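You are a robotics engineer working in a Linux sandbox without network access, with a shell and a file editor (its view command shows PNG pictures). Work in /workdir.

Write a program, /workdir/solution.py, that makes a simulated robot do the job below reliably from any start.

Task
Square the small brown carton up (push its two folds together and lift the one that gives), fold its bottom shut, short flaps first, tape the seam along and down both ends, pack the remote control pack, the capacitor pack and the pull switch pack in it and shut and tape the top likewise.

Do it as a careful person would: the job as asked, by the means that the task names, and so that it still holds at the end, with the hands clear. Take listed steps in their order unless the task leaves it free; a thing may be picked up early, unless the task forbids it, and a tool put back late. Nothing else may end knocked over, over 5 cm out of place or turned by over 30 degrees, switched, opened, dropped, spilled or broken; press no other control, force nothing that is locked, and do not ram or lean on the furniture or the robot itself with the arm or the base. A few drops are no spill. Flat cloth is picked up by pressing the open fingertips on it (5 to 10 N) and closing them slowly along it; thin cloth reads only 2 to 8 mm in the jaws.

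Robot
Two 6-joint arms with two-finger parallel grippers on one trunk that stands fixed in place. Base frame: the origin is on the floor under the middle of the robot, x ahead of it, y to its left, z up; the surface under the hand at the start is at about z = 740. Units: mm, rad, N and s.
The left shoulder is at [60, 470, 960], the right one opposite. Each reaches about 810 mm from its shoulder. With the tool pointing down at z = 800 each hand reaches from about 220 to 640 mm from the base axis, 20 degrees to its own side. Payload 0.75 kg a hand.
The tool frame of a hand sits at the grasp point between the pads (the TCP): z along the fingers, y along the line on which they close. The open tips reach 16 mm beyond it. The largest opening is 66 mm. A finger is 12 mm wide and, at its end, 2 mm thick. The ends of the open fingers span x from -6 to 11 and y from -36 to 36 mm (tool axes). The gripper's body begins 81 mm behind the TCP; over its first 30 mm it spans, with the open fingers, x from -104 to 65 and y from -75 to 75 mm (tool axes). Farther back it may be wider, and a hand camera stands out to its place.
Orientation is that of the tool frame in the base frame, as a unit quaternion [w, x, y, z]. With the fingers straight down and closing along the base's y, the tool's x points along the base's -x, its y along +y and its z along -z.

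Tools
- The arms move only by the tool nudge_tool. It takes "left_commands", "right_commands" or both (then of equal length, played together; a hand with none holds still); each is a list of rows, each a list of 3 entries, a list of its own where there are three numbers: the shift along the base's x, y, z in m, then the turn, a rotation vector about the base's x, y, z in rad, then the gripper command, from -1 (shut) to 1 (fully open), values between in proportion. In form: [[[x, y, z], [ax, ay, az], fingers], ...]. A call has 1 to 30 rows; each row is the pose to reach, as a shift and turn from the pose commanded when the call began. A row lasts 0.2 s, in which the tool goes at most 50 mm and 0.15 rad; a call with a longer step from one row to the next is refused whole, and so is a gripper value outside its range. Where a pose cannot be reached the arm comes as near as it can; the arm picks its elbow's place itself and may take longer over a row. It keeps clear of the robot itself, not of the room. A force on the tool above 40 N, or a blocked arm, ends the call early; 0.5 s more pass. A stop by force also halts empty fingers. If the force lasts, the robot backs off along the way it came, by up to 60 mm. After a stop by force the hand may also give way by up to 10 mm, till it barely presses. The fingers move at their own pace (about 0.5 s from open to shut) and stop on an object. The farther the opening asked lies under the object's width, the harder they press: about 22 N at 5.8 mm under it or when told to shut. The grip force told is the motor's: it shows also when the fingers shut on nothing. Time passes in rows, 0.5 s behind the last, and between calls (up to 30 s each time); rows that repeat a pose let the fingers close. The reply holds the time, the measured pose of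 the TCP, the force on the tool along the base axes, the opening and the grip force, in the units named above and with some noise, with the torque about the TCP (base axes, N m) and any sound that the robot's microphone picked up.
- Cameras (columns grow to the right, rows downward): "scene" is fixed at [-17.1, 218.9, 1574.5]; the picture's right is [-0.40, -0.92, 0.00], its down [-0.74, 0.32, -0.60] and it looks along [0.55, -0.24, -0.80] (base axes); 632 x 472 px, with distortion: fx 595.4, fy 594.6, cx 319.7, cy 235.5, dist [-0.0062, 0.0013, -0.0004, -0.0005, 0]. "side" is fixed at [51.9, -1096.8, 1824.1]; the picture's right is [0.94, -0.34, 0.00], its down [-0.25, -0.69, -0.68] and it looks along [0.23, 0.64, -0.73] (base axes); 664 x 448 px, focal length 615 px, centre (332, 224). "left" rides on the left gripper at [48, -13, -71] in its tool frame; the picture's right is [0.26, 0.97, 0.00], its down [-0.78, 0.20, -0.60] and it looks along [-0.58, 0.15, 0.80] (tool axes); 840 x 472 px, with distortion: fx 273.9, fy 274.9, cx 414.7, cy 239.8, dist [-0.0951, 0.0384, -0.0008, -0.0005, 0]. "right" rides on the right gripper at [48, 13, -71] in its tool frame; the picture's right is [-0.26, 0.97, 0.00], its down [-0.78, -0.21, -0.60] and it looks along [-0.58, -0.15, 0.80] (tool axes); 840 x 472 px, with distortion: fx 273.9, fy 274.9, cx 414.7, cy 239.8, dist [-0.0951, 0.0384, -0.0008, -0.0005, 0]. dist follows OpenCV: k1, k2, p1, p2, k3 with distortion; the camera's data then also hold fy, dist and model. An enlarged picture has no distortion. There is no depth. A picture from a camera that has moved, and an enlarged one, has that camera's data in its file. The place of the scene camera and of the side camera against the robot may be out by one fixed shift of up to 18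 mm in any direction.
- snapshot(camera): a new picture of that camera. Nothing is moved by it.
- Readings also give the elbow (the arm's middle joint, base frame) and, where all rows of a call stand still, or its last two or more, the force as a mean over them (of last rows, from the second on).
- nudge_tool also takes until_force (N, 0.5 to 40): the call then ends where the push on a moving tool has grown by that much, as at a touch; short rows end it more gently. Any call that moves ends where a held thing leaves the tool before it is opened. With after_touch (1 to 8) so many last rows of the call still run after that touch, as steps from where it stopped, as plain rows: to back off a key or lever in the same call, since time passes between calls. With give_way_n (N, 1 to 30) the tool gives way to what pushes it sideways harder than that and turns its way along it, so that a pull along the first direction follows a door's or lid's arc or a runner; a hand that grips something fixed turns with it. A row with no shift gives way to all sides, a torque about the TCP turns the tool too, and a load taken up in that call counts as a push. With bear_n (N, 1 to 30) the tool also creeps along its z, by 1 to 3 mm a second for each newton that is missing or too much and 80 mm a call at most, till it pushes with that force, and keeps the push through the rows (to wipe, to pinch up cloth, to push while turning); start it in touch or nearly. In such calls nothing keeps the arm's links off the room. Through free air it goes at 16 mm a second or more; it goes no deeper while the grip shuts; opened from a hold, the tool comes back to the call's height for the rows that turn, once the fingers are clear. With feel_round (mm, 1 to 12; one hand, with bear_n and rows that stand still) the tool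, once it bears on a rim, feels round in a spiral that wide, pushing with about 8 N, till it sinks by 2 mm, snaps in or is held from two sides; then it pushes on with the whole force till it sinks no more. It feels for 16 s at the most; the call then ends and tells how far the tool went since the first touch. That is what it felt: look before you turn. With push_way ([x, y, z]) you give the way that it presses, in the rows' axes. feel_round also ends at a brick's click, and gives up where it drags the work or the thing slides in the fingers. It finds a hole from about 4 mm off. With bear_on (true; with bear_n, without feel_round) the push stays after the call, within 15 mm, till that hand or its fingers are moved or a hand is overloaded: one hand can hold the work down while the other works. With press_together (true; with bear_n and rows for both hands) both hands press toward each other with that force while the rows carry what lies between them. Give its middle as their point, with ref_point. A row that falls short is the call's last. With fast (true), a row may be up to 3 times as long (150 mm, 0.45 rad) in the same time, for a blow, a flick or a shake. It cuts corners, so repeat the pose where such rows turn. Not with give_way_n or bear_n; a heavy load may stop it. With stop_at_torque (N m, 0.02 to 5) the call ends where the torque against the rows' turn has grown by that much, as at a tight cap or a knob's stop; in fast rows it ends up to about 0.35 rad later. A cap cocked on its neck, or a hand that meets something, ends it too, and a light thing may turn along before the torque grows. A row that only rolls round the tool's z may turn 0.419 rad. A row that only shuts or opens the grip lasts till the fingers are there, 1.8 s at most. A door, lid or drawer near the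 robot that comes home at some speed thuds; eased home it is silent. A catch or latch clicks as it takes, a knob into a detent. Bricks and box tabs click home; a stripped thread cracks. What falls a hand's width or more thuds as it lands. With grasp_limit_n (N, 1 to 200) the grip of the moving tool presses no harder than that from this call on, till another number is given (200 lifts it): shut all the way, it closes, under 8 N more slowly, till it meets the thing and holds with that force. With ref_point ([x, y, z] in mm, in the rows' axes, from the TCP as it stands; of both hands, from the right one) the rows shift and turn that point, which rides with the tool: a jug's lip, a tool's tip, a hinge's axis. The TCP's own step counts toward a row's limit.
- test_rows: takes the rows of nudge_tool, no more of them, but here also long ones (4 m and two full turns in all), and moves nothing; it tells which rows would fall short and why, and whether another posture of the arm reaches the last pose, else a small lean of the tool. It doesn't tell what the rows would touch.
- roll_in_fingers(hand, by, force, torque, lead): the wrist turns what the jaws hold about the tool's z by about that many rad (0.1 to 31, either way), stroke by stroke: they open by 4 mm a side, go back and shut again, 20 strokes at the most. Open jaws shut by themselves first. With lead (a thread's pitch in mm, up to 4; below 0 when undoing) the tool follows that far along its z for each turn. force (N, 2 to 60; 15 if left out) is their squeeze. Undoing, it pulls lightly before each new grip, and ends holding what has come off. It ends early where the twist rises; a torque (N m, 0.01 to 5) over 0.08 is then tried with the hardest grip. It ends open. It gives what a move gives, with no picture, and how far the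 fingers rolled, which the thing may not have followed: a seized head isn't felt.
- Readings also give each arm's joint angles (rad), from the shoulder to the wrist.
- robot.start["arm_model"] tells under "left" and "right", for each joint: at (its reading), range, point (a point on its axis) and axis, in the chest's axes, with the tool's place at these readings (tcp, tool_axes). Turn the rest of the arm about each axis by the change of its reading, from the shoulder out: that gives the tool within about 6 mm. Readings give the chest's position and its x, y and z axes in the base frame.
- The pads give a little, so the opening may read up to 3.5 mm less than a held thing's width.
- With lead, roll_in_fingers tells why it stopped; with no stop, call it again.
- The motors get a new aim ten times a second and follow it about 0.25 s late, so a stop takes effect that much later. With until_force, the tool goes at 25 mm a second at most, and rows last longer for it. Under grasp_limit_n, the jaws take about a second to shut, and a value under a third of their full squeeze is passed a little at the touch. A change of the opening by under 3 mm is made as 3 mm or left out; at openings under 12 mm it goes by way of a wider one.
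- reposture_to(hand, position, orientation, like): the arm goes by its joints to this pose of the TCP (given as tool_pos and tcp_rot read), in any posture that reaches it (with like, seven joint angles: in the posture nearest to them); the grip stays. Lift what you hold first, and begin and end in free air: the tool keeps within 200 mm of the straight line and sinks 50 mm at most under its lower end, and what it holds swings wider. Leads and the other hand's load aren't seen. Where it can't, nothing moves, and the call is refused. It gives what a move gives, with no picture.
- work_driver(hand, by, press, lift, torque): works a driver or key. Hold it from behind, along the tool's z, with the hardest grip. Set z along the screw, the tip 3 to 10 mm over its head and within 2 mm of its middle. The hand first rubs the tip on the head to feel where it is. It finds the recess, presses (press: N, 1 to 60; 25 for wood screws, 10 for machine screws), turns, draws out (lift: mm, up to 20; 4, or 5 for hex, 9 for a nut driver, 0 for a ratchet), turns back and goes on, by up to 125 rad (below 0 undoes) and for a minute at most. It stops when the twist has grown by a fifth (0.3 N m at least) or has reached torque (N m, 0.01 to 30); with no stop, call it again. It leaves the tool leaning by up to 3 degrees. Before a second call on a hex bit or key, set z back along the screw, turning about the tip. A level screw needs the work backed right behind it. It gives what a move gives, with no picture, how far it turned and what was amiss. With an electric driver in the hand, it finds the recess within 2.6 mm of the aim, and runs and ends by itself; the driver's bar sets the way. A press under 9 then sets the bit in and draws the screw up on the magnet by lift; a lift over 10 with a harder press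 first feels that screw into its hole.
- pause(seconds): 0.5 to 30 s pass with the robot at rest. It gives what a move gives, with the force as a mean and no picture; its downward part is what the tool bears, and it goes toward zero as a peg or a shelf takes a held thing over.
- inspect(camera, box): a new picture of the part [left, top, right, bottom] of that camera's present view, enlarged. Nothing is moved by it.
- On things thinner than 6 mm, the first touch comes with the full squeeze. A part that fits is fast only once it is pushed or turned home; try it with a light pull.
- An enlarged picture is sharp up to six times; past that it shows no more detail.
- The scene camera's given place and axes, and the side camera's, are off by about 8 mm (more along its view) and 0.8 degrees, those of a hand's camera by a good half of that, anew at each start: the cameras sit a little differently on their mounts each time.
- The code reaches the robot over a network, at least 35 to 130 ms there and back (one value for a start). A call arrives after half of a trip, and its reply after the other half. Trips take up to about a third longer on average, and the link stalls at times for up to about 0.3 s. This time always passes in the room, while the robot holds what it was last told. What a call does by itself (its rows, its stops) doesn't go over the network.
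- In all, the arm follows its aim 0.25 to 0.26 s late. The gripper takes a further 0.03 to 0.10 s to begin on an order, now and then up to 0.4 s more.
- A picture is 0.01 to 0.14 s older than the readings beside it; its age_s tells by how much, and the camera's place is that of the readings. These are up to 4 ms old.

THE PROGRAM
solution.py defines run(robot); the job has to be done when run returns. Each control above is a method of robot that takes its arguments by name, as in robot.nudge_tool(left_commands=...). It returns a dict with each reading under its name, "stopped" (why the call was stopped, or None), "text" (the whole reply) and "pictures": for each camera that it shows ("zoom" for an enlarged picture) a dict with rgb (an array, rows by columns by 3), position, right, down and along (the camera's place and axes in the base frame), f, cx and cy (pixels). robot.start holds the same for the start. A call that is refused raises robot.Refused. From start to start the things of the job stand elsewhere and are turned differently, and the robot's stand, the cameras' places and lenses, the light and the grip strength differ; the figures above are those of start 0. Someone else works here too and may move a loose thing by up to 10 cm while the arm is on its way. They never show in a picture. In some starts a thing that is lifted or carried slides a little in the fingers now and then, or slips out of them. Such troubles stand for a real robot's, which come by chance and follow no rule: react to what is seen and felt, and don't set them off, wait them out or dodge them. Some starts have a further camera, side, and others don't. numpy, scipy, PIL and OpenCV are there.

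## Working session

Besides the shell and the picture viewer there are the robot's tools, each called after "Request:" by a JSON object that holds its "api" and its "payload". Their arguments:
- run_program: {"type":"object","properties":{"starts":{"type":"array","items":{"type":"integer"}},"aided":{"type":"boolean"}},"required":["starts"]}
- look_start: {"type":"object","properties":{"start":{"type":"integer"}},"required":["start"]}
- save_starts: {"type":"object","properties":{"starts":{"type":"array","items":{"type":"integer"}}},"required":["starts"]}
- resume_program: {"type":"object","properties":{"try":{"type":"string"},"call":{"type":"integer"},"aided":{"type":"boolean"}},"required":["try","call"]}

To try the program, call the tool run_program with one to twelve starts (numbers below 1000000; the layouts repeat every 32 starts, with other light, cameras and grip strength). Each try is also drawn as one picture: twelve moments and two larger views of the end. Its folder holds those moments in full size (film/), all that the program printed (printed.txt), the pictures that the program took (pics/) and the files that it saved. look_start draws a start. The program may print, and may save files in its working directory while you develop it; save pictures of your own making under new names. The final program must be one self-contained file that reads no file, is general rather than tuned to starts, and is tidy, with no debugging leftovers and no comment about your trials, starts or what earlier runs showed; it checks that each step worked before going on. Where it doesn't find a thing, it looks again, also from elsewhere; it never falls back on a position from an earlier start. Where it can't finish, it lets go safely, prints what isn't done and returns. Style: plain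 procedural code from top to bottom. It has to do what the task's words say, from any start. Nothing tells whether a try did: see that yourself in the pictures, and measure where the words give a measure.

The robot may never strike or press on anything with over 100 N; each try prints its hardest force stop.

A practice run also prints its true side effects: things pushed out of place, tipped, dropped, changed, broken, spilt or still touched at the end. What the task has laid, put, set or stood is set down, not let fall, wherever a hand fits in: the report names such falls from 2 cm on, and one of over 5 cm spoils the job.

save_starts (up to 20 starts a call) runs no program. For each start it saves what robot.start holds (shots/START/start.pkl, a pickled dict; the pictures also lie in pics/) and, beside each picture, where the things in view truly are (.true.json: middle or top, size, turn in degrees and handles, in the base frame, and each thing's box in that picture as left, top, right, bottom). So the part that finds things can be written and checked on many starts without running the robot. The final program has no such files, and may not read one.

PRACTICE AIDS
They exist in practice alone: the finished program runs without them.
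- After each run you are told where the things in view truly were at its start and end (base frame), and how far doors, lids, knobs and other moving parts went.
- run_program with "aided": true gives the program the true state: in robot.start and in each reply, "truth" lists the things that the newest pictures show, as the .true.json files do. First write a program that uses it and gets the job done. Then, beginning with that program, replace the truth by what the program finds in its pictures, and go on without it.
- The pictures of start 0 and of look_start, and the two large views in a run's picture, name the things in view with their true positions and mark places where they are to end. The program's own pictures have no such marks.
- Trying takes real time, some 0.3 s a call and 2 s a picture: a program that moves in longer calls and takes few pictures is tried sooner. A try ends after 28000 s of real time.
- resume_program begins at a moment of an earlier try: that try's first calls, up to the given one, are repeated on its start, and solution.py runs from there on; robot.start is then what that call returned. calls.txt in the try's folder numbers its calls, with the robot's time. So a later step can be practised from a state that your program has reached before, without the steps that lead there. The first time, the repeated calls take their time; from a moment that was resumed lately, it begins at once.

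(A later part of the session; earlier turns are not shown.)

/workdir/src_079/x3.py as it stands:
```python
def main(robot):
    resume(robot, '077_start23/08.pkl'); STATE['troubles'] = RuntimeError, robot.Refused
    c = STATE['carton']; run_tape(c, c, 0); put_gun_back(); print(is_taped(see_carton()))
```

```bash
cd /workdir; cat src/dev1.py src/x3.py; cat tools/b.sh tools/brief.sh; cat tools/far.py; ls runs | tail -30; df -h /workdir | tail -1
```

```text
# ---- dev: truth logs, marks at each step, truth as a fallback for vision
def _c(n): return V(*DEV['T'][n]['centre'])
def true_carton(T=None, seen=None, gauge=None):
    T = T or DEV['T']; c = lambda n: V(*T[n]['centre'])
    try: a, b, f, k = c('c left wall'), c('c right wall'), c('c'), c('c back wall')
    except KeyError: return None
    mid = (a + b + f + k) / 4; t = a - b; t *= np.sign(t[1] + .3*t[0]); yaw = np.degrees(np.arctan2(t[1], t[0])); v = k - f
    w = V(*T['c left wall']['axis']); standing = abs(w[2]) > .7
    if standing: sq = (np.degrees(np.arctan2(v[1], v[0])) - yaw) % 180
    else: sq = np.degrees(np.arctan2(abs(v[2]), -np.sign(v[2]) * v @ unit(t)))
    if not standing and abs(v[2]) < 20: sq = T['c left wall']['now']
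    up = Z if standing else -np.cross(unit(t), Z); ends = {}
    for e in ('top', 'bottom'):
        fl = {n: T[n] for n in T if n.startswith('c ') and n.endswith(e)}
        ends[bool((np.mean([V(*x['pivot']) for x in fl.values()], 0) - mid) @ up > 0)] = fl
    if len(ends) < 2: return None
    other = np.mean([x['now'] for x in ends[False].values()])
    m = carton_at(*mid[:2], yaw, sq, (0,)*4, standing, 90 if other > 45 else 0); hinge = m['shape'][0][0::3]
    flaps = [0]*4
    for n, x in ends[True].items(): flaps[norm(hinge - c({'left': 'c left wall', 'right': 'c right wall', 'front': 'c', 'back': 'c back wall'}[n.split()[1]]), axis=1).argmin()] = x['now']
    g = DEV.get('gauge', O) if gauge is None else gauge
    out = carton_like(m, np.r_[mid[:2] + g[:2], yaw + g[2], sq, flaps]); out['dz'] = mid[2] - m['middle'][2]; out['other'] = [round(x['now']) for x in ends[False].values()]
    return out
def true_thing(name):
    t = DEV['T'].get('red tape gun' if name == GUN else name)
    return None if t is None else np.r_[V(*t['centre'][:2], t['yaw']) + DEV.get('gauge', O), 0]
def true_gun():
    t = DEV['T']['red tape gun']; s = ARM['left']; c = V(*t['centre']); d = V(*t['handles'][0]) - c
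    R0 = s['R'] @ gun_in_hand(40, O)[1]
    def res(w):
        R = rotvec(w) @ R0
        return np.r_[R @ V(-93.6, -16.5, 0) - d, 2*(np.degrees(np.arccos(np.clip(R[2, 2], -1, 1))) - t['tilt']), 80*np.cross(R[:, 0], heading(t['yaw']))[2], .5*w]
    R = rotvec(least_squares(res, V(.01, .01, .01)).x) @ R0
    return s['R'].T @ (c + DEV.get('gauge', O) * (1, 1, 0) - s['p']), s['R'].T @ R
def gun_words(m, g): return 'beta %.0f pry %.1f lean %.1f tcp %s roller %s' % (np.degrees(np.arctan2(g[2, 0], -g[2, 2])), np.degrees(np.arcsin(g[1, 0])), np.degrees(np.arcsin(g[1, 2])), f1(-g.T @ m), f0(m + g @ ROLLER))
_survey = survey
def survey():
    ok = _survey()
    if ok and DEV['T']:
        t = true_carton(gauge=O) or STATE['carton']; DEV['gauge'] = STATE['carton']['fit'][:3] - t['fit'][:3]
        print('survey', f0(STATE['carton']['fit'][:3]), 'gauge', f1(DEV['gauge']), 'edge', STATE['edge'], *[f0(wrap(p - true_thing(n), 180)) for n, p in STATE['things'].items() if true_thing(n) is not None])
    return ok
_see_carton, _fit_carton = see_carton, fit_carton
TRUST = False
def fit_carton(views, guesses):
    c, met = _fit_carton(views, guesses); DEV['met'] = met
    if met <= .6: print('    poor look', f0(c['fit']), round(met, 2))
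    return c, met
def see_carton(hands=HANDS):
    new = bool(STATE['guesses']); DEV['tag'] = 'carton'; c = _see_carton(hands); DEV['tag'] = None
    if new:
        t = true_carton() if DEV['T'] else None
        print('    carton', f0(c['fit']), 'm%.2f' % DEV['met'], *(['| off', f0(c['fit'] - t['fit']), 'dz', round(t['dz'])] if t and (np.any(np.abs(c['fit'] - t['fit']) > V(5, 5, 3, 4, 9, 9, 9, 9)) or abs(t['dz']) > 4) else []))
    return c
_see_gun = see_gun_in_hand
def see_gun_in_hand():
    DEV['tag'] = 'gun'; _see_gun(); DEV['tag'] = None
    m, g = STATE['gun']; t = true_gun() if 'red tape gun' in DEV['seen'] else None
    print('    gun', round(np.degrees(np.arctan2(g[2, 0], -g[2, 2]))), f0(-g.T @ m), *(['off', f0((m + g @ ROLLER - t[0] - t[1] @ ROLLER) @ g)] if t else []))
_taped_points = taped_points
def taped_points(views, carton, points):
    r = _taped_points(views, carton, points)
    if len(points) > 5: print('    seam', r.sum())
    else: print('    end', '+-'[int((points[0] - carton['middle']) @ carton['along'] < 0)], ''.join('.#'[int(x)] for x in _taped_points(views, carton, points[0] + (7 - np.arange(14) * 5)[:, None] * Z)))
    return r
_shows_pack = shows_pack
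def shows_pack(view, carton, name):
    r = _shows_pack(view, carton, name); t = DEV['T'].get(name)
    print('    in carton', r, *([f0((V(*t['centre']) - carton['middle']) @ rz(carton['yaw']))] if t else [])); return r
TRACE = open('trace.txt', 'w'); _call1 = call
def call(name, **k):
    import sys
    r = _call1(name, **k); f = sys._getframe(1); where = ''
    while f and not where:
        if f.f_code.co_name == DEV.get('step') or f.f_code.co_name.startswith('tape_'): where = '%s+%d' % (f.f_code.co_name[:12], f.f_lineno - f.f_code.co_firstlineno)
        f = f.f_back
    if where and name != 'snapshot':
        t = true_carton() if DEV['T'] else None; s = '%d %d %s' % (DEV['n'], DEV['clock'], where)
        for h in HANDS:
            if h + '_commands' in k or k.get('hand') == h or name == 'pause': s += ' %s%s F%s w%.0f' % (h[0], f0(ARM[h]['p']), f0(ARM[h]['force']), ARM[h]['opening'])
        if t: s += ' c%s z%d' % (f0(t['fit']), round(t['middle'][2] + t['dz']))
        if 'gun' in STATE and 'red tape gun' in DEV['seen'] and t:
            m, g = true_gun(); s += ' rol%s b%.0f' % (f0((ARM['left']['p'] + ARM['left']['R'] @ (m + g @ ROLLER) - t['middle']) @ rz(t['yaw'])), np.degrees(np.arctan2(g[2, 0], -g[2, 2])))
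            P = lambda p, R: f0((p + R @ ARM['left']['push_at'] - t['middle']) @ rz(t['yaw']))
            s += ' pry%.1f mod%s aim%s' % (np.degrees(np.arcsin(g[1, 0])), P(ARM['left']['p'], ARM['left']['R']), P(ARM['left']['aim_p'], ARM['left']['aim_R']))
        if DEV.get('step') == 'fetch_gun' and 'red tape gun' in DEV['seen']: g = DEV['T']['red tape gun']; s += ' GUN%s y%d t%d' % (f0(g['centre']), g['yaw'], g['tilt'])
        s += ' '.join(l[6:] for l in r['text'].split('\n') if l.startswith('heard'))
        builtins.print(s.replace(', ', ' '), file=TRACE, flush=True)
    return r
def _wrap(name):
    f = globals()[name]
    def g(*a, **k):
        DEV['k'] = DEV.get('k', 0) + 1; n = '%02d' % DEV['k']
        pickle.dump((ARM, {k: v for k, v in STATE.items() if k not in ('robot', 'troubles')}, {k: v for k, v in DEV.items() if k != 'pics'}), open(n + '.pkl', 'wb'))
        print(n, name, 'call', DEV['n'], 't', round(DEV['clock']), *[f0(x) if isinstance(x, np.ndarray) else x for x in a if isinstance(x, (np.ndarray, str, int))])
        DEV['step'] = name
        try: return f(*a, **k)
        finally: dump()
    globals()[name] = g
for _n in 'slide_flat open_carton quarter_turn shove drag fold_short_flaps spread_long_flaps fold_long_flaps take_gun run_tape put_gun_back fetch_gun pack back_off'.split(): _wrap(_n)
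_run = run
def run_from(robot, f, first, last=6, before=None):
    resume(robot, f); STATE['troubles'] = RuntimeError, robot.Refused; DEV['k'] -= 1
    try:
        if before: before()
        for what, step in JOB[first:last]: step()
    except STATE['troubles'] as e: print('Stopped:', e); back_off()
    for h in HANDS: park(h)
def run(robot):
    import traceback
    try: main(robot)
    except Exception: print(traceback.format_exc())
    print('END call', DEV['n'], 't', round(DEV['clock']), 'real', round(time.time() - DEV['t0'])); dump()
def main(robot): _run(robot)
def main(robot):
    def once():
        run_tape(STATE['carton'], STATE['carton'], 0)
        put_gun_back()
        is_taped(see_carton())
    run_from(robot, '088_start42/08.pkl', 6, 6, once)
#!/bin/bash
# b.sh files... : dev build = src/p*.py + dev0 + files
cd /workdir; cat src/p[0-9]_*.py src/dev0.py "$@" > solution.py; python3 -m py_compile solution.py && echo ok
#!/bin/bash
# brief.sh run: compact logs
cd /workdir; for R in runs/$1_*; do echo "== $R"; cat $R/log.txt | grep -v "^    carton.*m0.[0-9]*$" | sed -E 's/^([0-9]+) ([a-z_]+) call ([0-9]+) t [0-9]+.*/\2@\3/; s/^ +/ /; s/slide_flat/sl/; s/open_carton/op/; s/quarter_turn/q/; s/fold_short_flaps/sh/; s/fold_long_flaps/lo/; s/take_gun/tk/; s/run_tape/tp/; s/put_gun_back/pb/; s/spread_long_flaps/sp/' | tr '\n' ' ' | cut -c1-${W:-1800}; echo; done
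import sys,re,glob
for d in sorted(sum([glob.glob('/workdir/runs/%s*'%a) for a in sys.argv[1:]],[])):
    try: ends=[l.split()[-1] for l in open(d+'/log.txt') if 'end +' in l]
    except: continue
    passes=[];on=False
    for l in open(d+'/trace.txt'):
        m=re.search(r'rol\[([^]]*)\] b(\S+)',l)
        if m and re.search('tape',l.split()[2]):
            s=int(m[1].split()[0])
            if 95<s<150 and int(m[1].split()[2])<80:
                if not on: passes.append([])
                on=True
                passes[-1].append((m[1].replace(' ',','),' '.join(re.findall('rip|snap',l))))
            else: on=False
    print(d.split('/')[-1])
    for i,p in enumerate(passes):
        print('  ',(ends[i] if i<len(ends) else '?').ljust(14),' | '.join('%s%s'%(a,' '+c if c else '') for a,c in p))
079_start2
079_start23
079_start25
080_start23
081_start23
082_start2
083_start2
084_start2
085_start2
086_start33
086_start35
086_start39
086_start45
086_start52
086_start55
087_start36
087_start40
087_start41
087_start42
087_start44
087_start48
088_start42
089_start42
090_start42
091_start50
091_start53
091_start54
091_start74
091_start80
091_start87
/dev/vda        252G  5.1G   77G   7% /
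```

```bash
cd /workdir; python3 tools/far.py 087 091 | cut -c1-260; cat src/dev0.py
```

```text
087_start36
   ###########... 103,0,68 rip | 106,3,70 | 121,1,61 | 127,2,50 | 127,2,45 | 127,2,42 rip | 127,0,3 rip | 125,3,2 | 125,5,6 snap
   ############## 102,0,69 rip | 105,-1,68 | 120,1,61 | 127,3,50 | 128,0,45 | 127,-1,44 rip | 127,-4,5 rip rip | 124,2,6 snap rip
087_start40
   ###########... 102,-5,69 rip | 105,-4,69 | 118,-4,64 | 126,-5,56 | 126,-3,48 | 126,-3,44 rip | 127,-4,7 rip | 125,-1,10 | 124,-1,12 snap
   ############## 99,0,69 rip | 102,0,68 | 107,1,70 | 121,1,62 rip | 126,1,46 | 127,1,46 | 126,6,42 rip | 128,11,3 rip rip snap rip | 127,20,3 | 129,21,6 snap
087_start41
   #######....... 103,-4,68 rip | 108,-4,68 | 121,-3,61 | 125,-4,56 | 123,-6,60 | 118,-5,62 | 118,-6,65 | 115,-2,64 | 115,-3,64 | 114,-1,65 | 124,8,33 | 123,7,34 snap rip snap
   ############## 102,-5,68 rip | 107,-2,69 | 122,0,60 | 127,1,51 | 127,-3,45 | 127,-3,45 rip | 127,-4,5 rip | 124,-2,6 snap rip
087_start42
   .............. 101,-12,69 rip | 104,-16,70 | 116,-15,66 | 123,-14,59 | 129,-13,48 | 127,-12,47 | 128,6,28 | 129,14,-9 | 129,20,3 snap
   .............. 100,-16,70 | 104,-16,69 | 115,-17,67 | 124,-17,59 | 127,-16,52 | 127,-16,50 | 128,-3,37 | 129,7,-3 | 128,12,3 | 133,11,5 snap
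   .............. 101,-2,70 rip | 106,-2,67 | 117,-2,65 | 123,-2,59 | 128,0,51 | 127,-1,49 | 128,7,39 | 128,18,-3 | 126,23,4 | 131,24,7 snap
   ############.. 100,-9,69 rip | 105,-9,68 | 111,-7,68 | 121,-8,61 | 127,-10,53 | 127,-9,51 | 128,-8,45 rip | 127,-10,8 rip | 125,-8,5 | 124,-7,6 snap
   ........###### 99,-5,68 | 101,-4,69 | 106,-5,69 | 123,-5,60 | 128,-5,43 | 126,-6,43 | 127,9,30 | 129,17,-13 | 127,23,-3 | 131,23,0 snap
   ############## 102,-13,67 rip | 105,-12,70 | 121,-12,61 | 127,-12,50 | 126,-15,48 | 127,-13,43 rip | 127,-15,5 rip | 124,-10,1 snap rip
087_start44
   ############.. 108,-11,69 | 119,-10,64 | 124,-9,58 | 124,-9,59 | 125,-9,57 | 125,-5,10 rip rip | 124,-3,13 | 123,-6,16 | 125,-6,17 snap
   ############## 103,-6,67 rip | 106,-5,68 | 120,-5,62 | 124,-5,57 | 124,-7,58 | 119,-5,62 | 120,-9,63 | 119,-9,62 | 117,-10,62 | 118,-11,61 | 117,-10,61 | 123,2,32 rip snap
087_start48
   ############.. 105,-3,67 rip | 111,-2,69 | 119,-2,63 | 126,-1,53 | 127,-4,52 rip | 126,-4,51 | 126,-3,12 rip rip | 124,-4,12 | 124,-5,12 snap
   ........###### 119,1,62 rip | 125,3,56 | 127,0,50 | 126,3,55 | 119,2,63 | 121,4,62 | 118,4,63 | 117,5,63 | 117,5,62 | 117,7,62 | 125,17,38 snap
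   ........###### 111,1,68 rip | 120,-2,62 | 125,1,56 | 119,-1,63 | 119,-1,63 | 121,-1,62 | 118,2,64 | 118,3,63 | 118,5,62 | 124,18,38 | 124,19,39 snap
   ############## 103,7,68 rip | 108,9,68 | 121,10,61 | 125,8,56 | 127,7,54 | 127,7,55 rip | 127,10,11 rip | 126,12,10 snap rip snap rip
091_start50
   ....####...... 102,7,69 | 108,6,69 | 120,7,61 | 125,8,58 | 130,8,53 | 135,8,32 | 127,8,32 | 127,9,20 snap rip | 127,7,13 | 127,6,4 | 126,9,8 | 126,9,10 snap
   ....####...... 103,-1,69 | 110,-2,70 | 120,-3,62 | 125,-4,58 | 130,-4,57 | 138,-2,34 | 127,-2,33 | 127,-4,22 | 127,-4,15 | 127,-6,4 | 126,-3,8 | 126,-5,11 snap
   ....########.. 103,14,67 | 108,14,70 | 122,16,61 | 127,15,53 | 135,16,31 | 127,16,28 | 128,15,17 | 127,12,8 | 129,12,0 snap rip | 125,15,7 | 126,15,7 snap
   ....########.. 100,9,69 | 106,8,70 | 119,8,63 | 125,6,58 | 127,8,54 | 133,7,35 | 128,8,31 | 127,6,19 snap rip | 127,7,12 rip | 127,6,3 | 126,9,4 | 126,10,7 snap
   ############.. 96,-6,68 | 103,-6,68 | 108,-6,68 | 127,1,44 rip | 134,-1,26 | 128,2,25 rip | 127,0,11 rip | 127,-2,4 | 127,-3,-3 | 125,-3,-2 | 126,-3,-2 snap
   ....########## 99,5,68 | 105,6,70 | 120,7,61 | 126,5,56 | 131,7,33 | 128,7,27 | 127,7,18 snap rip | 128,6,9 rip | 128,6,-1 snap rip | 125,10,3 rip | 125,11,5 snap
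   ############## 100,-4,68 | 106,-3,68 | 121,-2,60 rip | 128,0,47 | 134,1,29 | 127,-1,25 | 127,-1,14 rip | 127,-2,10 | 127,-3,-1 snap rip | 126,1,-2 rip | 124,2,1 snap
091_start53
   ############.. 99,7,69 rip | 106,7,69 | 120,6,61 | 128,6,47 | 133,5,36 | 128,7,35 rip | 128,5,25 | 128,2,18 | 127,2,7 rip | 127,9,1 | 128,9,3 snap
   ....########## 98,3,67 | 103,4,69 | 112,3,69 | 126,2,52 | 133,3,34 | 127,5,32 | 127,3,22 | 127,1,14 snap rip | 127,-1,4 | 124,1,5 snap rip
   ...########### 100,2,69 | 109,2,68 | 121,2,61 | 128,2,53 | 135,2,41
   ....########## 98,17,68 | 103,15,68 | 115,19,65 | 122,19,60 | 129,18,38 | 128,19,36 | 128,20,23 | 128,20,14 | 128,22,4 | 128,44,6 | 132,42,10 snap
   ...########### 96,12,69 | 102,12,69 | 109,12,68 | 122,11,60 | 129,12,38 | 128,13,34 | 128,9,27 | 129,13,12 snap rip | 128,16,4 | 128,41,5 | 132,41,7 snap
   ....########## 100,-3,69 | 107,-2,67 | 121,-4,61 | 128,-3,52 | 131,-4,34 | 127,0,32 | 127,-3,23 snap rip | 127,-3,15 rip | 127,-3,4 snap rip | 126,14,0 rip | 131,15,2 snap
   ...########### 101,8,68 | 110,9,69 | 123,9,58 | 127,7,51 | 134,7,33 | 128,10,30 | 127,7,19 snap rip | 127,5,12 | 127,4,2 rip | 125,5,3 snap rip
091_start54
   ###########... 104,-2,69 | 110,0,69 | 120,2,64 rip | 124,1,60 | 130,2,57 | 136,2,57 | 144,2,44 | 135,1,41 | 127,2,29 | 127,2,20 rip | 127,0,13 | 126,2,13 rip | 125,3,14 snap
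   ...########### 103,1,70 | 109,-1,68 | 121,0,61 | 131,0,33 | 127,0,31 | 127,-1,23 snap rip | 127,-1,15 rip | 128,-1,4 snap rip | 126,1,7 | 125,2,8 snap
   ############## 100,-6,69 | 107,-6,70 | 123,-4,60 | 131,-6,34 | 127,-4,32 rip | 127,-7,20 | 127,-7,16 | 127,-8,4 rip | 126,-7,4 snap rip
091_start74
   .............. 102,3,69 | 109,2,69 | 122,6,62 | 129,9,45 | 136,8,31 | 127,10,28 | 129,15,12 | 129,16,5 | 131,33,-14 | 129,43,4 | 134,42,7 snap
   ...########... 104,-3,69 | 117,-4,65 | 122,-5,60 | 127,-2,54 | 134,-4,33 | 128,1,30 | 128,1,18 snap rip | 128,0,8 rip | 127,-1,2 | 126,8,5 | 130,7,8 snap
   ...#########.. 104,5,69 | 113,5,68 | 121,5,63 | 129,13,53 | 134,13,53 | 142,12,36 | 133,14,33 | 128,16,19 | 129,21,7 | 130,30,-7 | 130,43,10 | 134,41,13 snap
   ...#########.. 104,-3,69 | 113,-4,67 | 120,-4,63 rip | 126,-2,55 | 134,-2,33 | 128,-2,31 rip | 128,-2,20 | 127,-2,13 rip | 127,-2,5 | 126,3,5 | 129,6,7 snap
   ###########... 102,4,69 | 108,4,68 | 127,2,47 | 134,2,28 | 127,5,28 | 128,6,13 | 128,21,-5 | 129,32,-20 | 129,40,-4 snap
   ........###### 101,-1,68 | 108,-1,68 | 124,-3,57 | 127,-1,48 | 134,0,27 | 127,0,30 rip | 127,1,18 | 128,3,6 rip | 129,4,-6 | 128,18,-3 snap rip
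091_start80
   ###########... 104,-1,69 | 113,-2,67 | 121,-3,61 | 127,-2,53 | 133,-1,35 | 127,1,33 rip | 126,-3,22 | 126,-3,15 rip | 126,-4,7 | 125,-2,8 | 124,-3,9 snap
   ############## 103,-1,69 | 108,0,69 | 123,1,59 | 128,0,36 | 126,0,35 rip | 127,-3,27 | 126,-3,18 | 126,-4,7 rip | 126,-3,7 snap rip
091_start87
   ?              96,1,67 rip rip | 104,1,69 | 119,4,63 | 121,2,62 | 128,3,37 | 127,2,35 | 128,1,27 | 128,0,16 | 127,-1,4 snap rip | 125,0,8 | 124,0,10 snap
# ---- dev hooks (not in the final program)
import builtins, pickle, time, copy
LOG = open('log.txt', 'w')
def print(*a, **k): builtins.print(' '.join(str(x) for x in a).replace(', ', ' '), file=LOG, flush=True)
DEV = dict(n=0, T={}, seen=[], pics=[], clock=0, t0=time.time())
def _short(n): return n.replace('small brown carton', 'c').replace(' flap', '')
def _truth(r):
    if 'truth' in r:
        for t in r['truth']: DEV['T'][_short(t['name'])] = t
        DEV['seen'] = [_short(t['name']) for t in r['truth']]
    if 'clock' in r: DEV['clock'] = r['clock']
_call = call
def call(name, **k):
    r = _call(name, **k); DEV['n'] += 1; _truth(r)
    if r.get('stopped'): print('   STOP', DEV['n'], str(r['stopped'])[:100])
    for l in r['text'].split('\n'):
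        if l.startswith('heard') and l.replace('rip', '').replace('snap', '').strip(', ') != 'heard:': print('   ', DEV['n'], l)
    if name in ('snapshot', 'inspect'):
        pic = next(iter(r['pictures'].values()))
        DEV['pics'].append(dict(n=DEV['n'], cam=k['camera'], meta={a: b for a, b in pic.items() if a != 'rgb'}, arms=copy.deepcopy(ARM), T=dict(DEV['T']), seen=DEV['seen'], tag=DEV.get('tag'), step=DEV.get('step'), gauge=DEV.get('gauge'), state=copy.deepcopy({a: b for a, b in STATE.items() if a not in ('robot', 'views', 'troubles')})))
    return r
def dump(): pickle.dump(DEV['pics'], open('pics.pkl', 'wb'))
def mark(name):
    pickle.dump((ARM, {k: v for k, v in STATE.items() if k != 'robot'}, {k: v for k, v in DEV.items() if k != 'pics'}), open(name + '.pkl', 'wb')); dump()
    print('MARK', name, 'call', DEV['n'], 't', round(DEV['clock']), 'real', round(time.time() - DEV['t0']))
def resume(robot, f):
    a, s, d = pickle.load(open('/workdir/runs/' + f, 'rb'))
    for h in HANDS: ARM[h].update(a[h])
    STATE.update(s, robot=robot); DEV.update(d, t0=time.time())
    if 'left_tool_pos' in robot.start: take_readings(robot.start)
def f0(v): return np.round(np.asarray(v, float)).astype(int).tolist()
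def f1(v): return np.round(np.asarray(v, float), 1).tolist()
```

```bash
cd /workdir; cat runs/091_start87/log.txt | cut -c1-200; grep -n "tape_\|run_tape" runs/091_start87/trace.txt | cut -c1-260 | tail -42
```

```text
survey [402 -35 77] gauge [-0.6 1.8 0.2] edge 189 [-1 0 1 0] [1 1 0 0] [2 0 -1 0] [1 2 0 0]
01 slide_flat call 42 t 70 [340 -20 90]
    carton [345 -18 90 2 0 1 1 -1] m0.94
02 open_carton call 57 t 94 0
    carton [350 -101 87 80 -1 -1 2 -1] m0.92
03 quarter_turn call 79 t 149 0 90 0 0 20
    carton [351 -100 87 88 -2 -2 1 1] m0.91
04 drag call 96 t 184 [326 0 38]
    carton [328 3 40 87 -1 -1 -2 -2] m0.82
05 fold_short_flaps call 113 t 215 0
    carton [329 6 40 87 1 83 -2 82] m0.87
06 fold_long_flaps call 130 t 261
    carton [324 5 37 90 -10 88 91 87] m0.79 | off [-2 0 0 0 -100 -4 0 -5] dz 0
07 take_gun call 145 t 290
    gun 48 [-52 -17 -15] off [0 0 -10]
08 run_tape call 161 t 321 0
    gun 47 [-53 -17 -15] off [2 1 -5]
09 put_gun_back call 187 t 380
    carton [321 9 37 90 -2 88 88 87] m0.60 | off [-1 1 0 0 -92 -4 -2 -4] dz 0
10 fold_long_flaps call 202 t 410
    carton [323 5 37 90 87 90 90 90] m0.79
11 take_gun call 217 t 440
    gun 48 [-53 -17 -14] off [0 1 -7]
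12 run_tape call 233 t 471 -6
    gun 48 [-54 -17 -16] off [1 -2 -3]
13 put_gun_back call 262 t 533
    poor look [446 10 36 77 74 91 44 90] 0.16
    poor look [343 -43 14 91 92 90 90 90] 0.14
    poor look [355 -16 6 88 92 90 91 90] 0.24
    poor look [442 117 62 78 80 89 79 90] 0.21
Stopped: the carton is not to be made out. Not done: shut and tape its bottom turn it over pack the three packs shut and tape its top.
14 back_off call 288 t 581
END call 296 t 593 real 708
92:174 357 tape_far_end+10 l[558 165 975] F[-10 2 0] w22 c[323 8 37 90 90 92 90 92] z866 rol[96 1 67] b46 pry-2.5 mod[93 -3 61] aim[75 -2 66] rip rip
93:175 359 tape_far_end+13 l[567 170 973] F[-10 1 0] w22 c[323 8 37 90 90 92 90 92] z866 rol[104 1 69] b46 pry-2.9 mod[103 -3 61] aim[90 -2 64]
94:176 360 tape_far_end+13 l[576 181 971] F[-8 3 -2] w22 c[323 8 37 90 90 92 90 92] z866 rol[119 4 63] b46 pry-2.8 mod[117 -1 56] aim[104 -2 61]
95:177 361 tape_far_end+13 l[578 181 970] F[-10 2 -1] w22 c[323 8 37 90 90 92 90 92] z866 rol[121 2 62] b46 pry-3.1 mod[119 -1 54] aim[110 -2 61]
96:178 363 tape_far_end+16 l[583 184 950] F[-11 2 -2] w22 c[323 8 37 90 90 92 90 92] z866 rol[128 3 37] b45 pry-1.3 mod[125 -2 34] aim[116 -2 61]
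97:179 365 tape_far_end+18 l[583 183 948] F[-9 4 -2] w22 r[272 -65 934] F[-6 -6 22] w66 c[323 8 37 90 90 92 90 92] z866 rol[127 2 35] b46 pry-1.0 mod[124 -1 33] aim[124 -2 42]
98:180 366 tape_far_end+18 l[584 181 941] F[-10 3 -1] w22 r[272 -65 934] F[-6 -8 20] w66 c[323 8 37 90 90 92 90 92] z866 rol[128 1 27] b46 pry-0.9 mod[124 -3 26] aim[125 -2 38]
99:181 368 tape_far_end+18 l[585 181 932] F[-4 4 -2] w22 r[272 -65 934] F[-5 -5 20] w66 c[323 8 37 90 90 92 90 92] z866 rol[128 0 16] b45 pry-0.4 mod[124 -4 17] aim[125 -3 30]
100:182 369 tape_far_end+18 l[585 180 920] F[-7 4 -2] w22 r[272 -65 934] F[-5 -5 21] w66 c[322 8 37 90 90 92 90 92] z866 rol[127 -1 4] b46 pry-0.2 mod[124 -5 6] aim[124 -4 20] snap rip
101:183 373 tape_far_end+23 l[543 145 1012] F[13 -1 -5] w22 r[272 -65 933] F[-6 -5 21] w66 c[322 8 37 90 90 92 90 92] z866 rol[125 0 8] b45 pry2.1 mod[116 -7 13] aim[124 -5 10]
102:184 375 tape_far_end+23 l[518 127 1038] F[13 -1 -4] w22 r[272 -65 934] F[-6 -4 21] w66 c[322 8 37 90 90 92 90 92] z866 rol[124 0 10] b45 pry2.8 mod[112 -7 15] aim[124 -6 16] snap
103:185 377 run_tape+12 l[524 133 1130] F[-9 4 -8] w22 c[322 8 37 90 90 92 90 92] z866 rol[181 -2 79] b45 pry2.8 mod[168 -7 81] aim[116 -6 16]
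104:186 378 run_tape+13 r[272 -65 961] F[0 1 -3] w66 c[323 8 37 90 90 92 90 92] z866 rol[181 -2 79] b45 pry2.8 mod[168 -6 81] aim[166 -6 80]
105:187 379 run_tape+14 l[525 185 1186] F[-7 2 -9] w22 r[273 -116 1021] F[3 4 1] w66 c[323 8 37 90 90 92 90 92] z866 rol[213 42 135] b45 pry3.0 mod[199 35 138] aim[166 -6 80]
138:234 475 run_tape+7 l[196 -113 1126] F[0 1 -2] w22 c[324 6 37 90 90 92 90 92] z866 rol[-154 1 68] b47 pry-0.6 mod[-154 -4 66] aim[255 213 34]
139:236 477 tape_near_en+6 l[194 -118 1056] F[1 -11 -2] w22 c[324 6 37 90 90 92 90 92] z866 rol[-150 2 0] b46 pry-0.6 mod[-147 -3 -3] aim[-148 -3 65]
140:237 478 tape_near_en+7 l[195 -119 1063] F[0 -1 -8] w22 c[324 6 37 90 90 92 90 92] z866 rol[-149 -3 6] b46 pry-0.4 mod[-147 -8 4] aim[-146 -6 4]
141:238 479 tape_near_en+10 l[215 -105 1063] F[-2 -13 -2] w22 r[363 29 932] F[6 5 16] w66 c[324 6 37 90 90 92 90 92] z866 rol[-130 1 5] b46 pry-2.3 mod[-122 -7 4] aim[-146 -6 4] rip
142:239 482 tape_near_en+12 l[226 -99 1120] F[-4 5 -6] w22 r[363 29 932] F[5 5 14] w66 c[324 5 37 90 90 92 90 92] z866 rol[-122 -5 61] b46 pry-5.0 mod[-105 -13 62] aim[-127 -6 4] rip rip
143:240 484 tape_near_en+14 l[230 -95 1147] F[-1 11 -9] w22 r[363 29 933] F[-2 -1 15] w66 c[324 6 37 90 90 92 90 92] z866 rol[-114 -4 88] b46 pry-4.5 mod[-98 -10 89] aim[-122 -6 50]
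144:241 486 tape_along+2 l[244 -78 1124] F[-1 -10 2] w22 c[324 6 37 90 90 92 90 92] z866 rol[-117 4 64] b46 pry-4.4 mod[-103 -1 63] aim[-121 -6 82]
145:242 489 tape_along+3 r[456 -53 1025] F[2 1 -1] w66 c[351 22 38 90 90 91 90 91] z866 rol[-118 4 64] b46 pry-4.0 mod[-105 -2 62] aim[-118 -1 66]
146:243 496 tape_along+4 l[436 65 1115] F[-6 5 -5] w22 c[474 117 36 90 90 91 90 91] z866 rol[-119 3 64] b46 pry-4.4 mod[-106 -4 59] aim[-273 -7 66]
147:244 497 tape_along+4 l[459 83 1110] F[-7 4 -8] w22 c[488 127 36 90 90 91 90 91] z866 rol[-120 -1 63] b46 pry-4.3 mod[-109 -4 57] aim[-146 -7 65]
148:245 501 tape_along+5 r[264 -75 912] F[0 1 2] w66 c[489 127 36 90 90 91 90 91] z866 rol[-119 -1 63] b46 pry-3.5 mod[-110 -5 58] aim[-131 -7 66]
149:246 507 tape_far_end+10 l[566 163 990] F[-8 3 8] w22 c[509 142 34 90 90 90 90 90] z869 rol[-128 -5 72] b45 pry-0.9 mod[-130 -12 69] aim[-156 -11 66]
150:247 509 tape_far_end+13 l[574 168 990] F[0 0 4] w22 c[516 146 34 91 90 90 90 90] z875 rol[-127 -6 73] b46 pry-0.9 mod[-128 -10 70] aim[-149 -10 64]
151:248 510 tape_far_end+13 l[577 169 989] F[-11 2 3] w22 c[517 146 34 90 90 90 90 90] z876 rol[-126 -4 77] b46 pry-1.6 mod[-127 -9 72] aim[-136 -9 69]
152:249 511 tape_far_end+13 l[580 170 989] F[-11 2 3] w22 c[518 148 34 90 90 90 90 90] z877 rol[-125 -4 77] b46 pry-0.9 mod[-127 -9 74] aim[-131 -10 69]
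153:250 513 tape_far_end+13 l[582 170 989] F[-13 1 3] w22 c[520 149 34 90 90 90 90 90] z877 rol[-126 -3 81] b46 pry-1.5 mod[-127 -9 76] aim[-127 -10 69]
154:251 514 tape_far_end+13 l[586 171 989] F[-10 0 2] w22 c[523 150 33 91 90 90 90 90] z877 rol[-125 -3 81] b45 pry-1.6 mod[-126 -9 76] aim[-124 -9 69]
155:252 515 tape_far_end+13 l[596 186 981] F[-12 2 -1] w22 c[513 155 28 90 90 90 90 90] z866 rol[-100 -21 69] b46 pry-1.3 mod[-101 -25 65] aim[-111 -29 69]
156:253 516 tape_far_end+13 l[600 188 982] F[-14 2 -1] w22 c[513 155 28 90 90 90 90 90] z866 rol[-97 -18 69] b45 pry-1.4 mod[-97 -25 65] aim[-105 -28 69]
157:254 519 tape_far_end+16 l[606 190 964] F[-14 2 2] w22 c[513 155 28 90 90 90 90 90] z866 rol[-94 -20 69] b45 pry-3.5 mod[-93 -26 57] aim[-99 -28 69]
158:255 520 tape_far_end+18 l[600 180 958] F[5 -1 1] w22 r[266 -78 909] F[-3 -4 0] w66 c[513 155 28 90 90 90 90 90] z866 rol[-105 -23 68] b45 pry-3.7 mod[-105 -28 57] aim[-92 -27 42]
159:256 521 tape_far_end+18 l[597 179 958] F[14 1 4] w22 r[270 -76 913] F[-1 -3 0] w66 c[512 156 28 91 90 90 90 90] z866 rol[-108 -23 68] b45 pry-3.9 mod[-107 -31 56] aim[-93 -27 38]
160:257 523 tape_far_end+18 l[597 179 959] F[8 3 14] w22 r[271 -75 913] F[-3 -3 0] w66 c[513 155 29 90 90 90 90 90] z866 rol[-108 -24 67] b44 pry-3.5 mod[-107 -33 56] aim[-105 -29 30]
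161:258 524 tape_far_end+18 l[598 176 959] F[-7 3 19] w22 r[271 -75 913] F[-2 -2 -1] w66 c[515 151 28 90 90 90 90 90] z866 rol[-108 -24 67] b45 pry-3.7 mod[-107 -32 55] aim[-107 -26 20]
162:259 528 tape_far_end+23 l[542 129 1019] F[6 -3 -5] w22 r[272 -74 914] F[-1 0 1] w66 c[521 166 34 90 90 90 90 90] z866 rol[-155 -25 30] b46 pry-2.1 mod[-151 -28 25] aim[-122 -26 10] snap
163:260 530 run_tape+12 l[539 138 1135] F[-10 4 -9] w22 c[554 193 39 90 90 90 90 90] z866 rol[-117 -13 85] b46 pry-1.4 mod[-114 -16 86] aim[-168 -15 16]
164:261 532 run_tape+13 r[269 -65 961] F[0 0 -3] w66 c[554 193 39 90 90 90 90 90] z866 rol[-117 -13 85] b46 pry-1.4 mod[-113 -16 86] aim[-118 -17 80]
165:262 533 run_tape+14 l[521 194 1191] F[1 -1 -7] w22 r[269 -115 1022] F[3 5 0] w66 c[554 193 39 90 90 90 90 90] z866 rol[-94 43 141] b46 pry-1.0 mod[-93 39 142] aim[-118 -17 80]
```

```bash
cd /workdir; for R in runs/08[67]_* runs/091_*; do echo $R; grep -h "tape_near_en+1[24]\|tape_along+2" $R/trace.txt | sed -E 's/^([0-9]+) .* (tape_[a-z_]+\+[0-9]+) .*rol(\[[^]]*\]) b([0-9]+) pry(\S+) mod(\[[^]]*\]) aim(\[[^]]*\])(.*)/\3 p\5 m\6\8/' | paste -d'|' - - - ; done
```

```text
runs/086_start33
[-121 -7 62] p-3.7 m[-112 -4 62] rip rip|[-104 -7 93] p0.1 m[-107 -4 91]|[-71 0 66] p0.6 m[-76 2 65] rip
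[-128 -9 56] p-3.3 m[-121 -8 56] rip rip|[-106 -18 86] p-0.2 m[-108 -10 84]|[-74 -10 67] p0.2 m[-79 -6 65] rip
[-130 1 42] p-6.0 m[-114 2 42] snap rip rip|[-97 -6 80] p0.0 m[-101 -3 78]|[-73 -1 66] p0.3 m[-77 0 64] rip
[-131 -4 42] p-5.0 m[-118 -4 43] snap rip rip|[-98 -17 79] p0.3 m[-103 -10 78]|[-71 -11 66] p0.6 m[-75 -6 65] rip
[-131 11 41] p-5.8 m[-114 8 42] snap rip rip|[-101 0 80] p-0.5 m[-101 2 80] rip|[-76 8 66] p0.3 m[-79 6 65] rip
runs/086_start35
[-129 0 48] p-2.5 m[-121 -3 48] rip|[-109 -11 83] p-1.3 m[-105 -7 83]|[-81 -7 66] p-0.9 m[-78 -6 66] rip
[-130 0 43] p-3.0 m[-123 0 42] snap rip rip|[-112 -4 81] p-2.2 m[-107 -7 80]|[-82 -1 66] p-1.3 m[-80 -2 64] rip
[-130 -1 43] p-3.1 m[-121 -7 42] snap rip rip|[-108 -15 82] p-1.2 m[-106 -13 81]|[-81 -10 66] p-0.8 m[-80 -10 65] rip
runs/086_start39
[-124 -14 59] p-2.7 m[-115 -12 60] rip rip|[-112 -12 89] p-1.7 m[-105 -13 90]|[-83 -11 66] p-1.5 m[-77 -10 66] rip
[-129 -12 42] p-2.3 m[-124 -3 43] snap rip rip|[-109 -16 74] p-1.1 m[-107 -8 75]|[-81 -15 67] p-0.4 m[-81 -6 66] rip
runs/086_start45
[-121 -9 60] p-3.6 m[-109 -8 62] rip rip|[-105 -4 89] p-0.8 m[-101 -8 89]|[-79 1 67] p-1.1 m[-75 -4 66] rip
[-129 -9 51] p-3.4 m[-118 -9 52] rip rip|[-106 -12 83] p-0.9 m[-103 -12 83] rip|[-83 -9 66] p-1.4 m[-79 -9 66] rip
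[-130 2 46] p-3.3 m[-119 4 47] rip rip|[-109 -2 82] p-1.2 m[-104 0 82] rip|[-82 1 66] p-0.5 m[-80 2 66] rip
[-128 2 42] p-4.0 m[-115 -1 43] snap rip rip|[-105 -1 80] p-1.4 m[-100 -6 80] rip|[-81 4 66] p-1.2 m[-77 -3 65] rip
[-130 -4 40] p-4.0 m[-117 -6 41] snap rip rip|[-105 -15 80] p-1.5 m[-99 -13 80] rip|[-81 -10 66] p-1.3 m[-77 -10 66] rip
runs/086_start52
[-129 -7 51] p-4.8 m[-114 -3 55] rip|[-107 -12 86] p-1.9 m[-102 -8 89] rip|[-80 -7 66] p-1.5 m[-75 -5 68] rip
[-129 -9 47] p-4.1 m[-117 -8 50] rip|[-106 -15 84] p-1.1 m[-102 -13 87]|[-81 -10 66] p-1.3 m[-77 -10 68] rip
[-130 -2 39] p-3.0 m[-120 3 42] rip rip|[-106 -7 79] p-0.9 m[-102 -2 82] rip|[-81 -3 66] p-0.1 m[-79 0 69] rip
[-129 -4 49] p-2.5 m[-121 -2 51] rip rip|[-109 -10 85] p-0.8 m[-105 -6 87]|[-80 -5 66] p-0.4 m[-78 -4 67] rip
[-128 -6 37] p-4.3 m[-115 -2 41] snap rip rip|[-106 -9 71] p-1.3 m[-102 -6 75]|[-81 -4 66] p-0.4 m[-80 -3 68] rip
[-129 -17 36] p-3.0 m[-120 -10 39] snap rip|[-104 -20 73] p-0.7 m[-101 -15 77]|[-82 -20 66] p0.0 m[-82 -12 68]
[-130 3 40] p-3.6 m[-120 5 43] snap rip rip|[-108 -5 74] p-1.6 m[-103 -1 77]|[-83 1 66] p-0.4 m[-82 2 67] rip
[-129 0 38] p-5.3 m[-112 -3 42] snap rip rip|[-107 -8 75] p-1.5 m[-101 -7 78] rip|[-80 -4 66] p-1.0 m[-77 -5 68] rip
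[-131 -13 38] p-3.1 m[-120 -6 42] snap rip rip|[-106 -22 75] p-0.6 m[-103 -12 79]|[-81 -16 66] p-0.2 m[-80 -9 68] rip
runs/086_start55
[-122 -13 61] p-4.1 m[-111 -8 61] rip rip|[-107 -15 87] p-1.9 m[-103 -9 87]|[-76 -6 66] p-1.4 m[-75 -5 65] rip
[-129 1 41] p-4.8 m[-115 0 42] snap rip rip|[-107 -8 76] p-2.5 m[-100 -5 77]|[-84 -3 66] p-1.9 m[-78 -3 67] rip
runs/087_start36
[-129 -4 47] p-6.0 m[-113 -4 48] rip rip|[-102 -6 85] p-0.4 m[-102 -9 84]|[-78 -4 66] p-0.4 m[-79 -5 65] rip
[-131 1 41] p-6.0 m[-114 -2 43] snap rip rip|[-97 -3 76] p-0.4 m[-98 -5 77]|[-79 -2 66] p-0.9 m[-78 -2 67] rip
runs/087_start40
[-130 -4 55] p-4.7 m[-115 -5 55] rip|[-106 -7 88] p-2.2 m[-100 -7 86] rip|[-84 -2 67] p-1.7 m[-79 -4 65] rip
[-130 2 39] p-5.8 m[-112 -1 41] snap rip rip|[-106 -6 84] p-1.9 m[-100 -8 84]|[-85 -4 67] p-1.6 m[-80 -5 66] rip
runs/087_start41
[-121 -8 60] p-3.5 m[-111 -8 61] rip rip|[-107 -6 88] p-1.7 m[-101 -6 89]|[-76 -2 66] p-1.0 m[-74 -3 65] rip
[-131 1 43] p-4.4 m[-117 -2 44] snap rip rip|[-107 -9 82] p-1.3 m[-103 -7 82]|[-80 -5 66] p-1.1 m[-77 -5 65] rip
runs/087_start42
[-130 -4 49] p-8.5 m[-106 -5 51] rip|[-101 -5 89] p-2.3 m[-96 -7 89]|[-82 -6 66] p-2.4 m[-76 -5 67] rip
[-130 -9 55] p-8.4 m[-104 -11 57] rip|[-100 -12 89] p-1.3 m[-98 -12 89]|[-80 -11 66] p-1.1 m[-78 -10 67] snap rip
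[-127 0 56] p-7.5 m[-106 -2 57] rip rip|[-100 -1 90] p-1.1 m[-99 -2 89]|[-82 2 66] p-1.6 m[-79 2 66] rip
[-130 -1 51] p-7.5 m[-109 -4 53] rip rip|[-101 -8 88] p-0.9 m[-99 -6 88]|[-78 -4 67] p-0.6 m[-77 -3 67] rip
[-129 -3 44] p-7.9 m[-106 -5 45] rip snap rip|[-98 -4 81] p-1.4 m[-96 -8 80] rip|[-81 -1 67] p-1.1 m[-79 -5 66] rip
[-130 -11 43] p-8.2 m[-106 -10 44] rip snap rip rip|[-95 -19 81] p-1.1 m[-94 -14 80]|[-80 -12 66] p-1.1 m[-79 -11 66] rip
runs/087_start44
[-119 -10 62] p-3.0 m[-116 -7 59] rip rip|[-107 -9 90] p-1.7 m[-108 -11 88]|[-71 -10 66] p-0.5 m[-75 -6 61] rip
[-129 -1 46] p-3.1 m[-121 -5 44] snap rip rip|[-106 -6 83] p-1.3 m[-104 -10 80] rip|[-85 -4 66] p-1.7 m[-81 -5 64] rip
runs/087_start48
[-128 -3 49] p-3.9 m[-119 -3 48] rip|[-104 -12 89] p-0.7 m[-104 -7 86]|[-79 -4 66] p-1.5 m[-76 -5 64] rip
[-129 5 55] p-3.9 m[-115 -5 47] rip rip|[-107 -2 91] p-1.2 m[-101 -8 82]|[-80 5 67] p-1.1 m[-74 -2 58] rip
[-129 -1 49] p-3.8 m[-114 -8 41] rip|[-106 -3 84] p-1.0 m[-100 -13 75]|[-81 -1 67] p-1.0 m[-75 -9 58] rip
[-130 7 43] p-4.4 m[-116 4 43] snap rip rip|[-104 2 84] p-1.0 m[-100 -1 83] rip|[-80 6 67] p-1.0 m[-77 1 65] rip
runs/091_start50
[-130 -10 47] p-4.1 m[-115 -4 50] rip|[-105 -11 87] p-0.6 m[-102 -8 89] rip|[-79 -5 66] p-0.1 m[-77 -4 67] rip
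[-129 -13 53] p-3.3 m[-116 -8 55] rip|[-105 -19 87] p-0.4 m[-101 -13 89] rip|[-80 -11 66] p-0.7 m[-76 -9 67] rip
[-130 0 46] p-3.3 m[-117 3 48] rip rip|[-106 -6 82] p-0.5 m[-102 -1 84]|[-78 -1 66] p0.0 m[-76 2 67] rip
[-130 -8 46] p-3.6 m[-117 -1 49] rip rip|[-106 -10 86] p-0.6 m[-103 -6 88] rip|[-81 -6 66] p0.0 m[-79 -4 67] rip
[-129 -14 47] p-2.5 m[-119 -10 50] rip|[-107 -21 81] p-0.4 m[-104 -14 84]|[-79 -16 66] p0.5 m[-79 -12 75]
[-130 -8 39] p-3.2 m[-119 -1 42] snap rip rip|[-104 -13 78] p-0.4 m[-103 -6 80]|[-79 -5 66] p0.4 m[-80 -3 67] rip
[-128 -8 41] p-4.5 m[-111 -9 44] snap rip rip|[-100 -14 80] p-0.3 m[-96 -14 80]|[-78 -7 65] p-0.1 m[-75 -10 66] rip
runs/091_start53
[-129 7 45] p-5.4 m[-108 -3 47] rip|[-100 3 79] p0.3 m[-96 -8 79] rip|[-87 3 67] p-0.5 m[-80 -6 66] rip
[-130 -7 39] p-6.6 m[-111 -6 42] snap rip|[-100 -9 79] p0.5 m[-102 -10 80] rip|[-78 -3 65] p-0.1 m[-79 -5 66] rip
[-128 -2 41] p-6.1 m[-103 -11 42] rip snap rip|[-100 -4 80] p-0.6 m[-92 -13 80] rip|[-87 3 67] p-0.5 m[-80 -11 66] rip
[-129 12 41] p-6.2 m[-104 1 43] rip snap rip|[-106 9 79] p-1.1 m[-98 -1 79] rip|[-85 13 67] p-0.2 m[-79 0 66] rip
[-131 9 41] p-7.2 m[-102 -3 43] rip snap rip|[-101 2 75] p-1.1 m[-92 -8 77] rip|[-88 7 67] p-0.4 m[-81 -4 67] rip
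[-131 -4 41] p-7.5 m[-106 -6 45] rip|[-103 -12 76] p-0.9 m[-99 -10 79]|[-82 -6 66] p-0.3 m[-80 -8 68] snap rip
[-128 2 41] p-6.9 m[-107 3 43] snap rip rip|[-93 -7 81] p0.3 m[-95 -2 81]|[-74 -2 66] p0.6 m[-78 2 65] rip
runs/091_start54
[-124 -6 59] p-4.5 m[-111 -6 60] rip rip|[-112 -2 89] p-4.2 m[-99 -5 90]|[-89 -2 67] p-3.6 m[-78 -4 67] rip
[-129 -4 42] p-3.7 m[-120 -1 43] snap rip rip|[-107 -9 78] p-2.0 m[-103 -6 78]|[-80 -6 66] p-1.4 m[-78 -5 65] rip
[-130 -5 42] p-3.6 m[-120 -8 42] snap rip rip|[-108 -14 84] p-2.1 m[-103 -13 83]|[-82 -9 66] p-1.9 m[-78 -11 65] rip
runs/091_start74
[-128 -2 56] p-6.9 m[-106 -4 57] rip rip|[-94 -7 88] p-0.7 m[-94 -6 89]|[-73 -5 66] p-0.1 m[-74 -5 67] rip
[-127 -11 57] p-7.4 m[-108 -11 58] rip rip|[-94 -17 91] p-0.2 m[-99 -13 90]|[-68 -11 66] p0.4 m[-75 -9 66] rip
[-129 -4 55] p-7.2 m[-110 -3 56] rip|[-95 -8 90] p-0.6 m[-96 -6 90] rip|[-74 -1 66] p-0.8 m[-75 -2 67] rip
[-126 -10 58] p-7.4 m[-105 -12 60] rip rip|[-95 -10 89] p-0.2 m[-98 -11 89]|[-69 -7 67] p0.5 m[-74 -8 67] rip
[-131 2 44] p-7.3 m[-111 -3 44] snap rip rip|[-90 -2 85] p-0.3 m[-94 -8 82] rip|[-73 2 67] p-0.5 m[-76 -4 65] rip
[-129 -8 43] p-7.7 m[-108 -8 44] snap rip rip|[-94 -12 83] p-0.8 m[-96 -13 83]|[-73 -10 66] p-0.1 m[-76 -9 66] rip
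runs/091_start80
[-129 -1 53] p-4.6 m[-118 -3 52] rip|[-106 -9 85] p-1.7 m[-104 -8 83] rip|[-75 -7 66] p-1.1 m[-74 -5 64] rip
[-129 0 43] p-4.5 m[-118 0 42] snap rip rip|[-101 -2 80] p-0.8 m[-101 -5 77]|[-78 -4 66] p-1.2 m[-77 -4 64] rip
runs/091_start87
[-129 2 48] p-4.4 m[-116 -2 48] rip|[-111 -1 85] p-3.3 m[-101 -7 86]|[-86 -1 66] p-3.1 m[-78 -4 65] rip
[-122 -5 61] p-5.0 m[-105 -13 62] rip rip|[-114 -4 88] p-4.5 m[-98 -10 89]|[-117 4 64] p-4.4 m[-103 -1 63]
```

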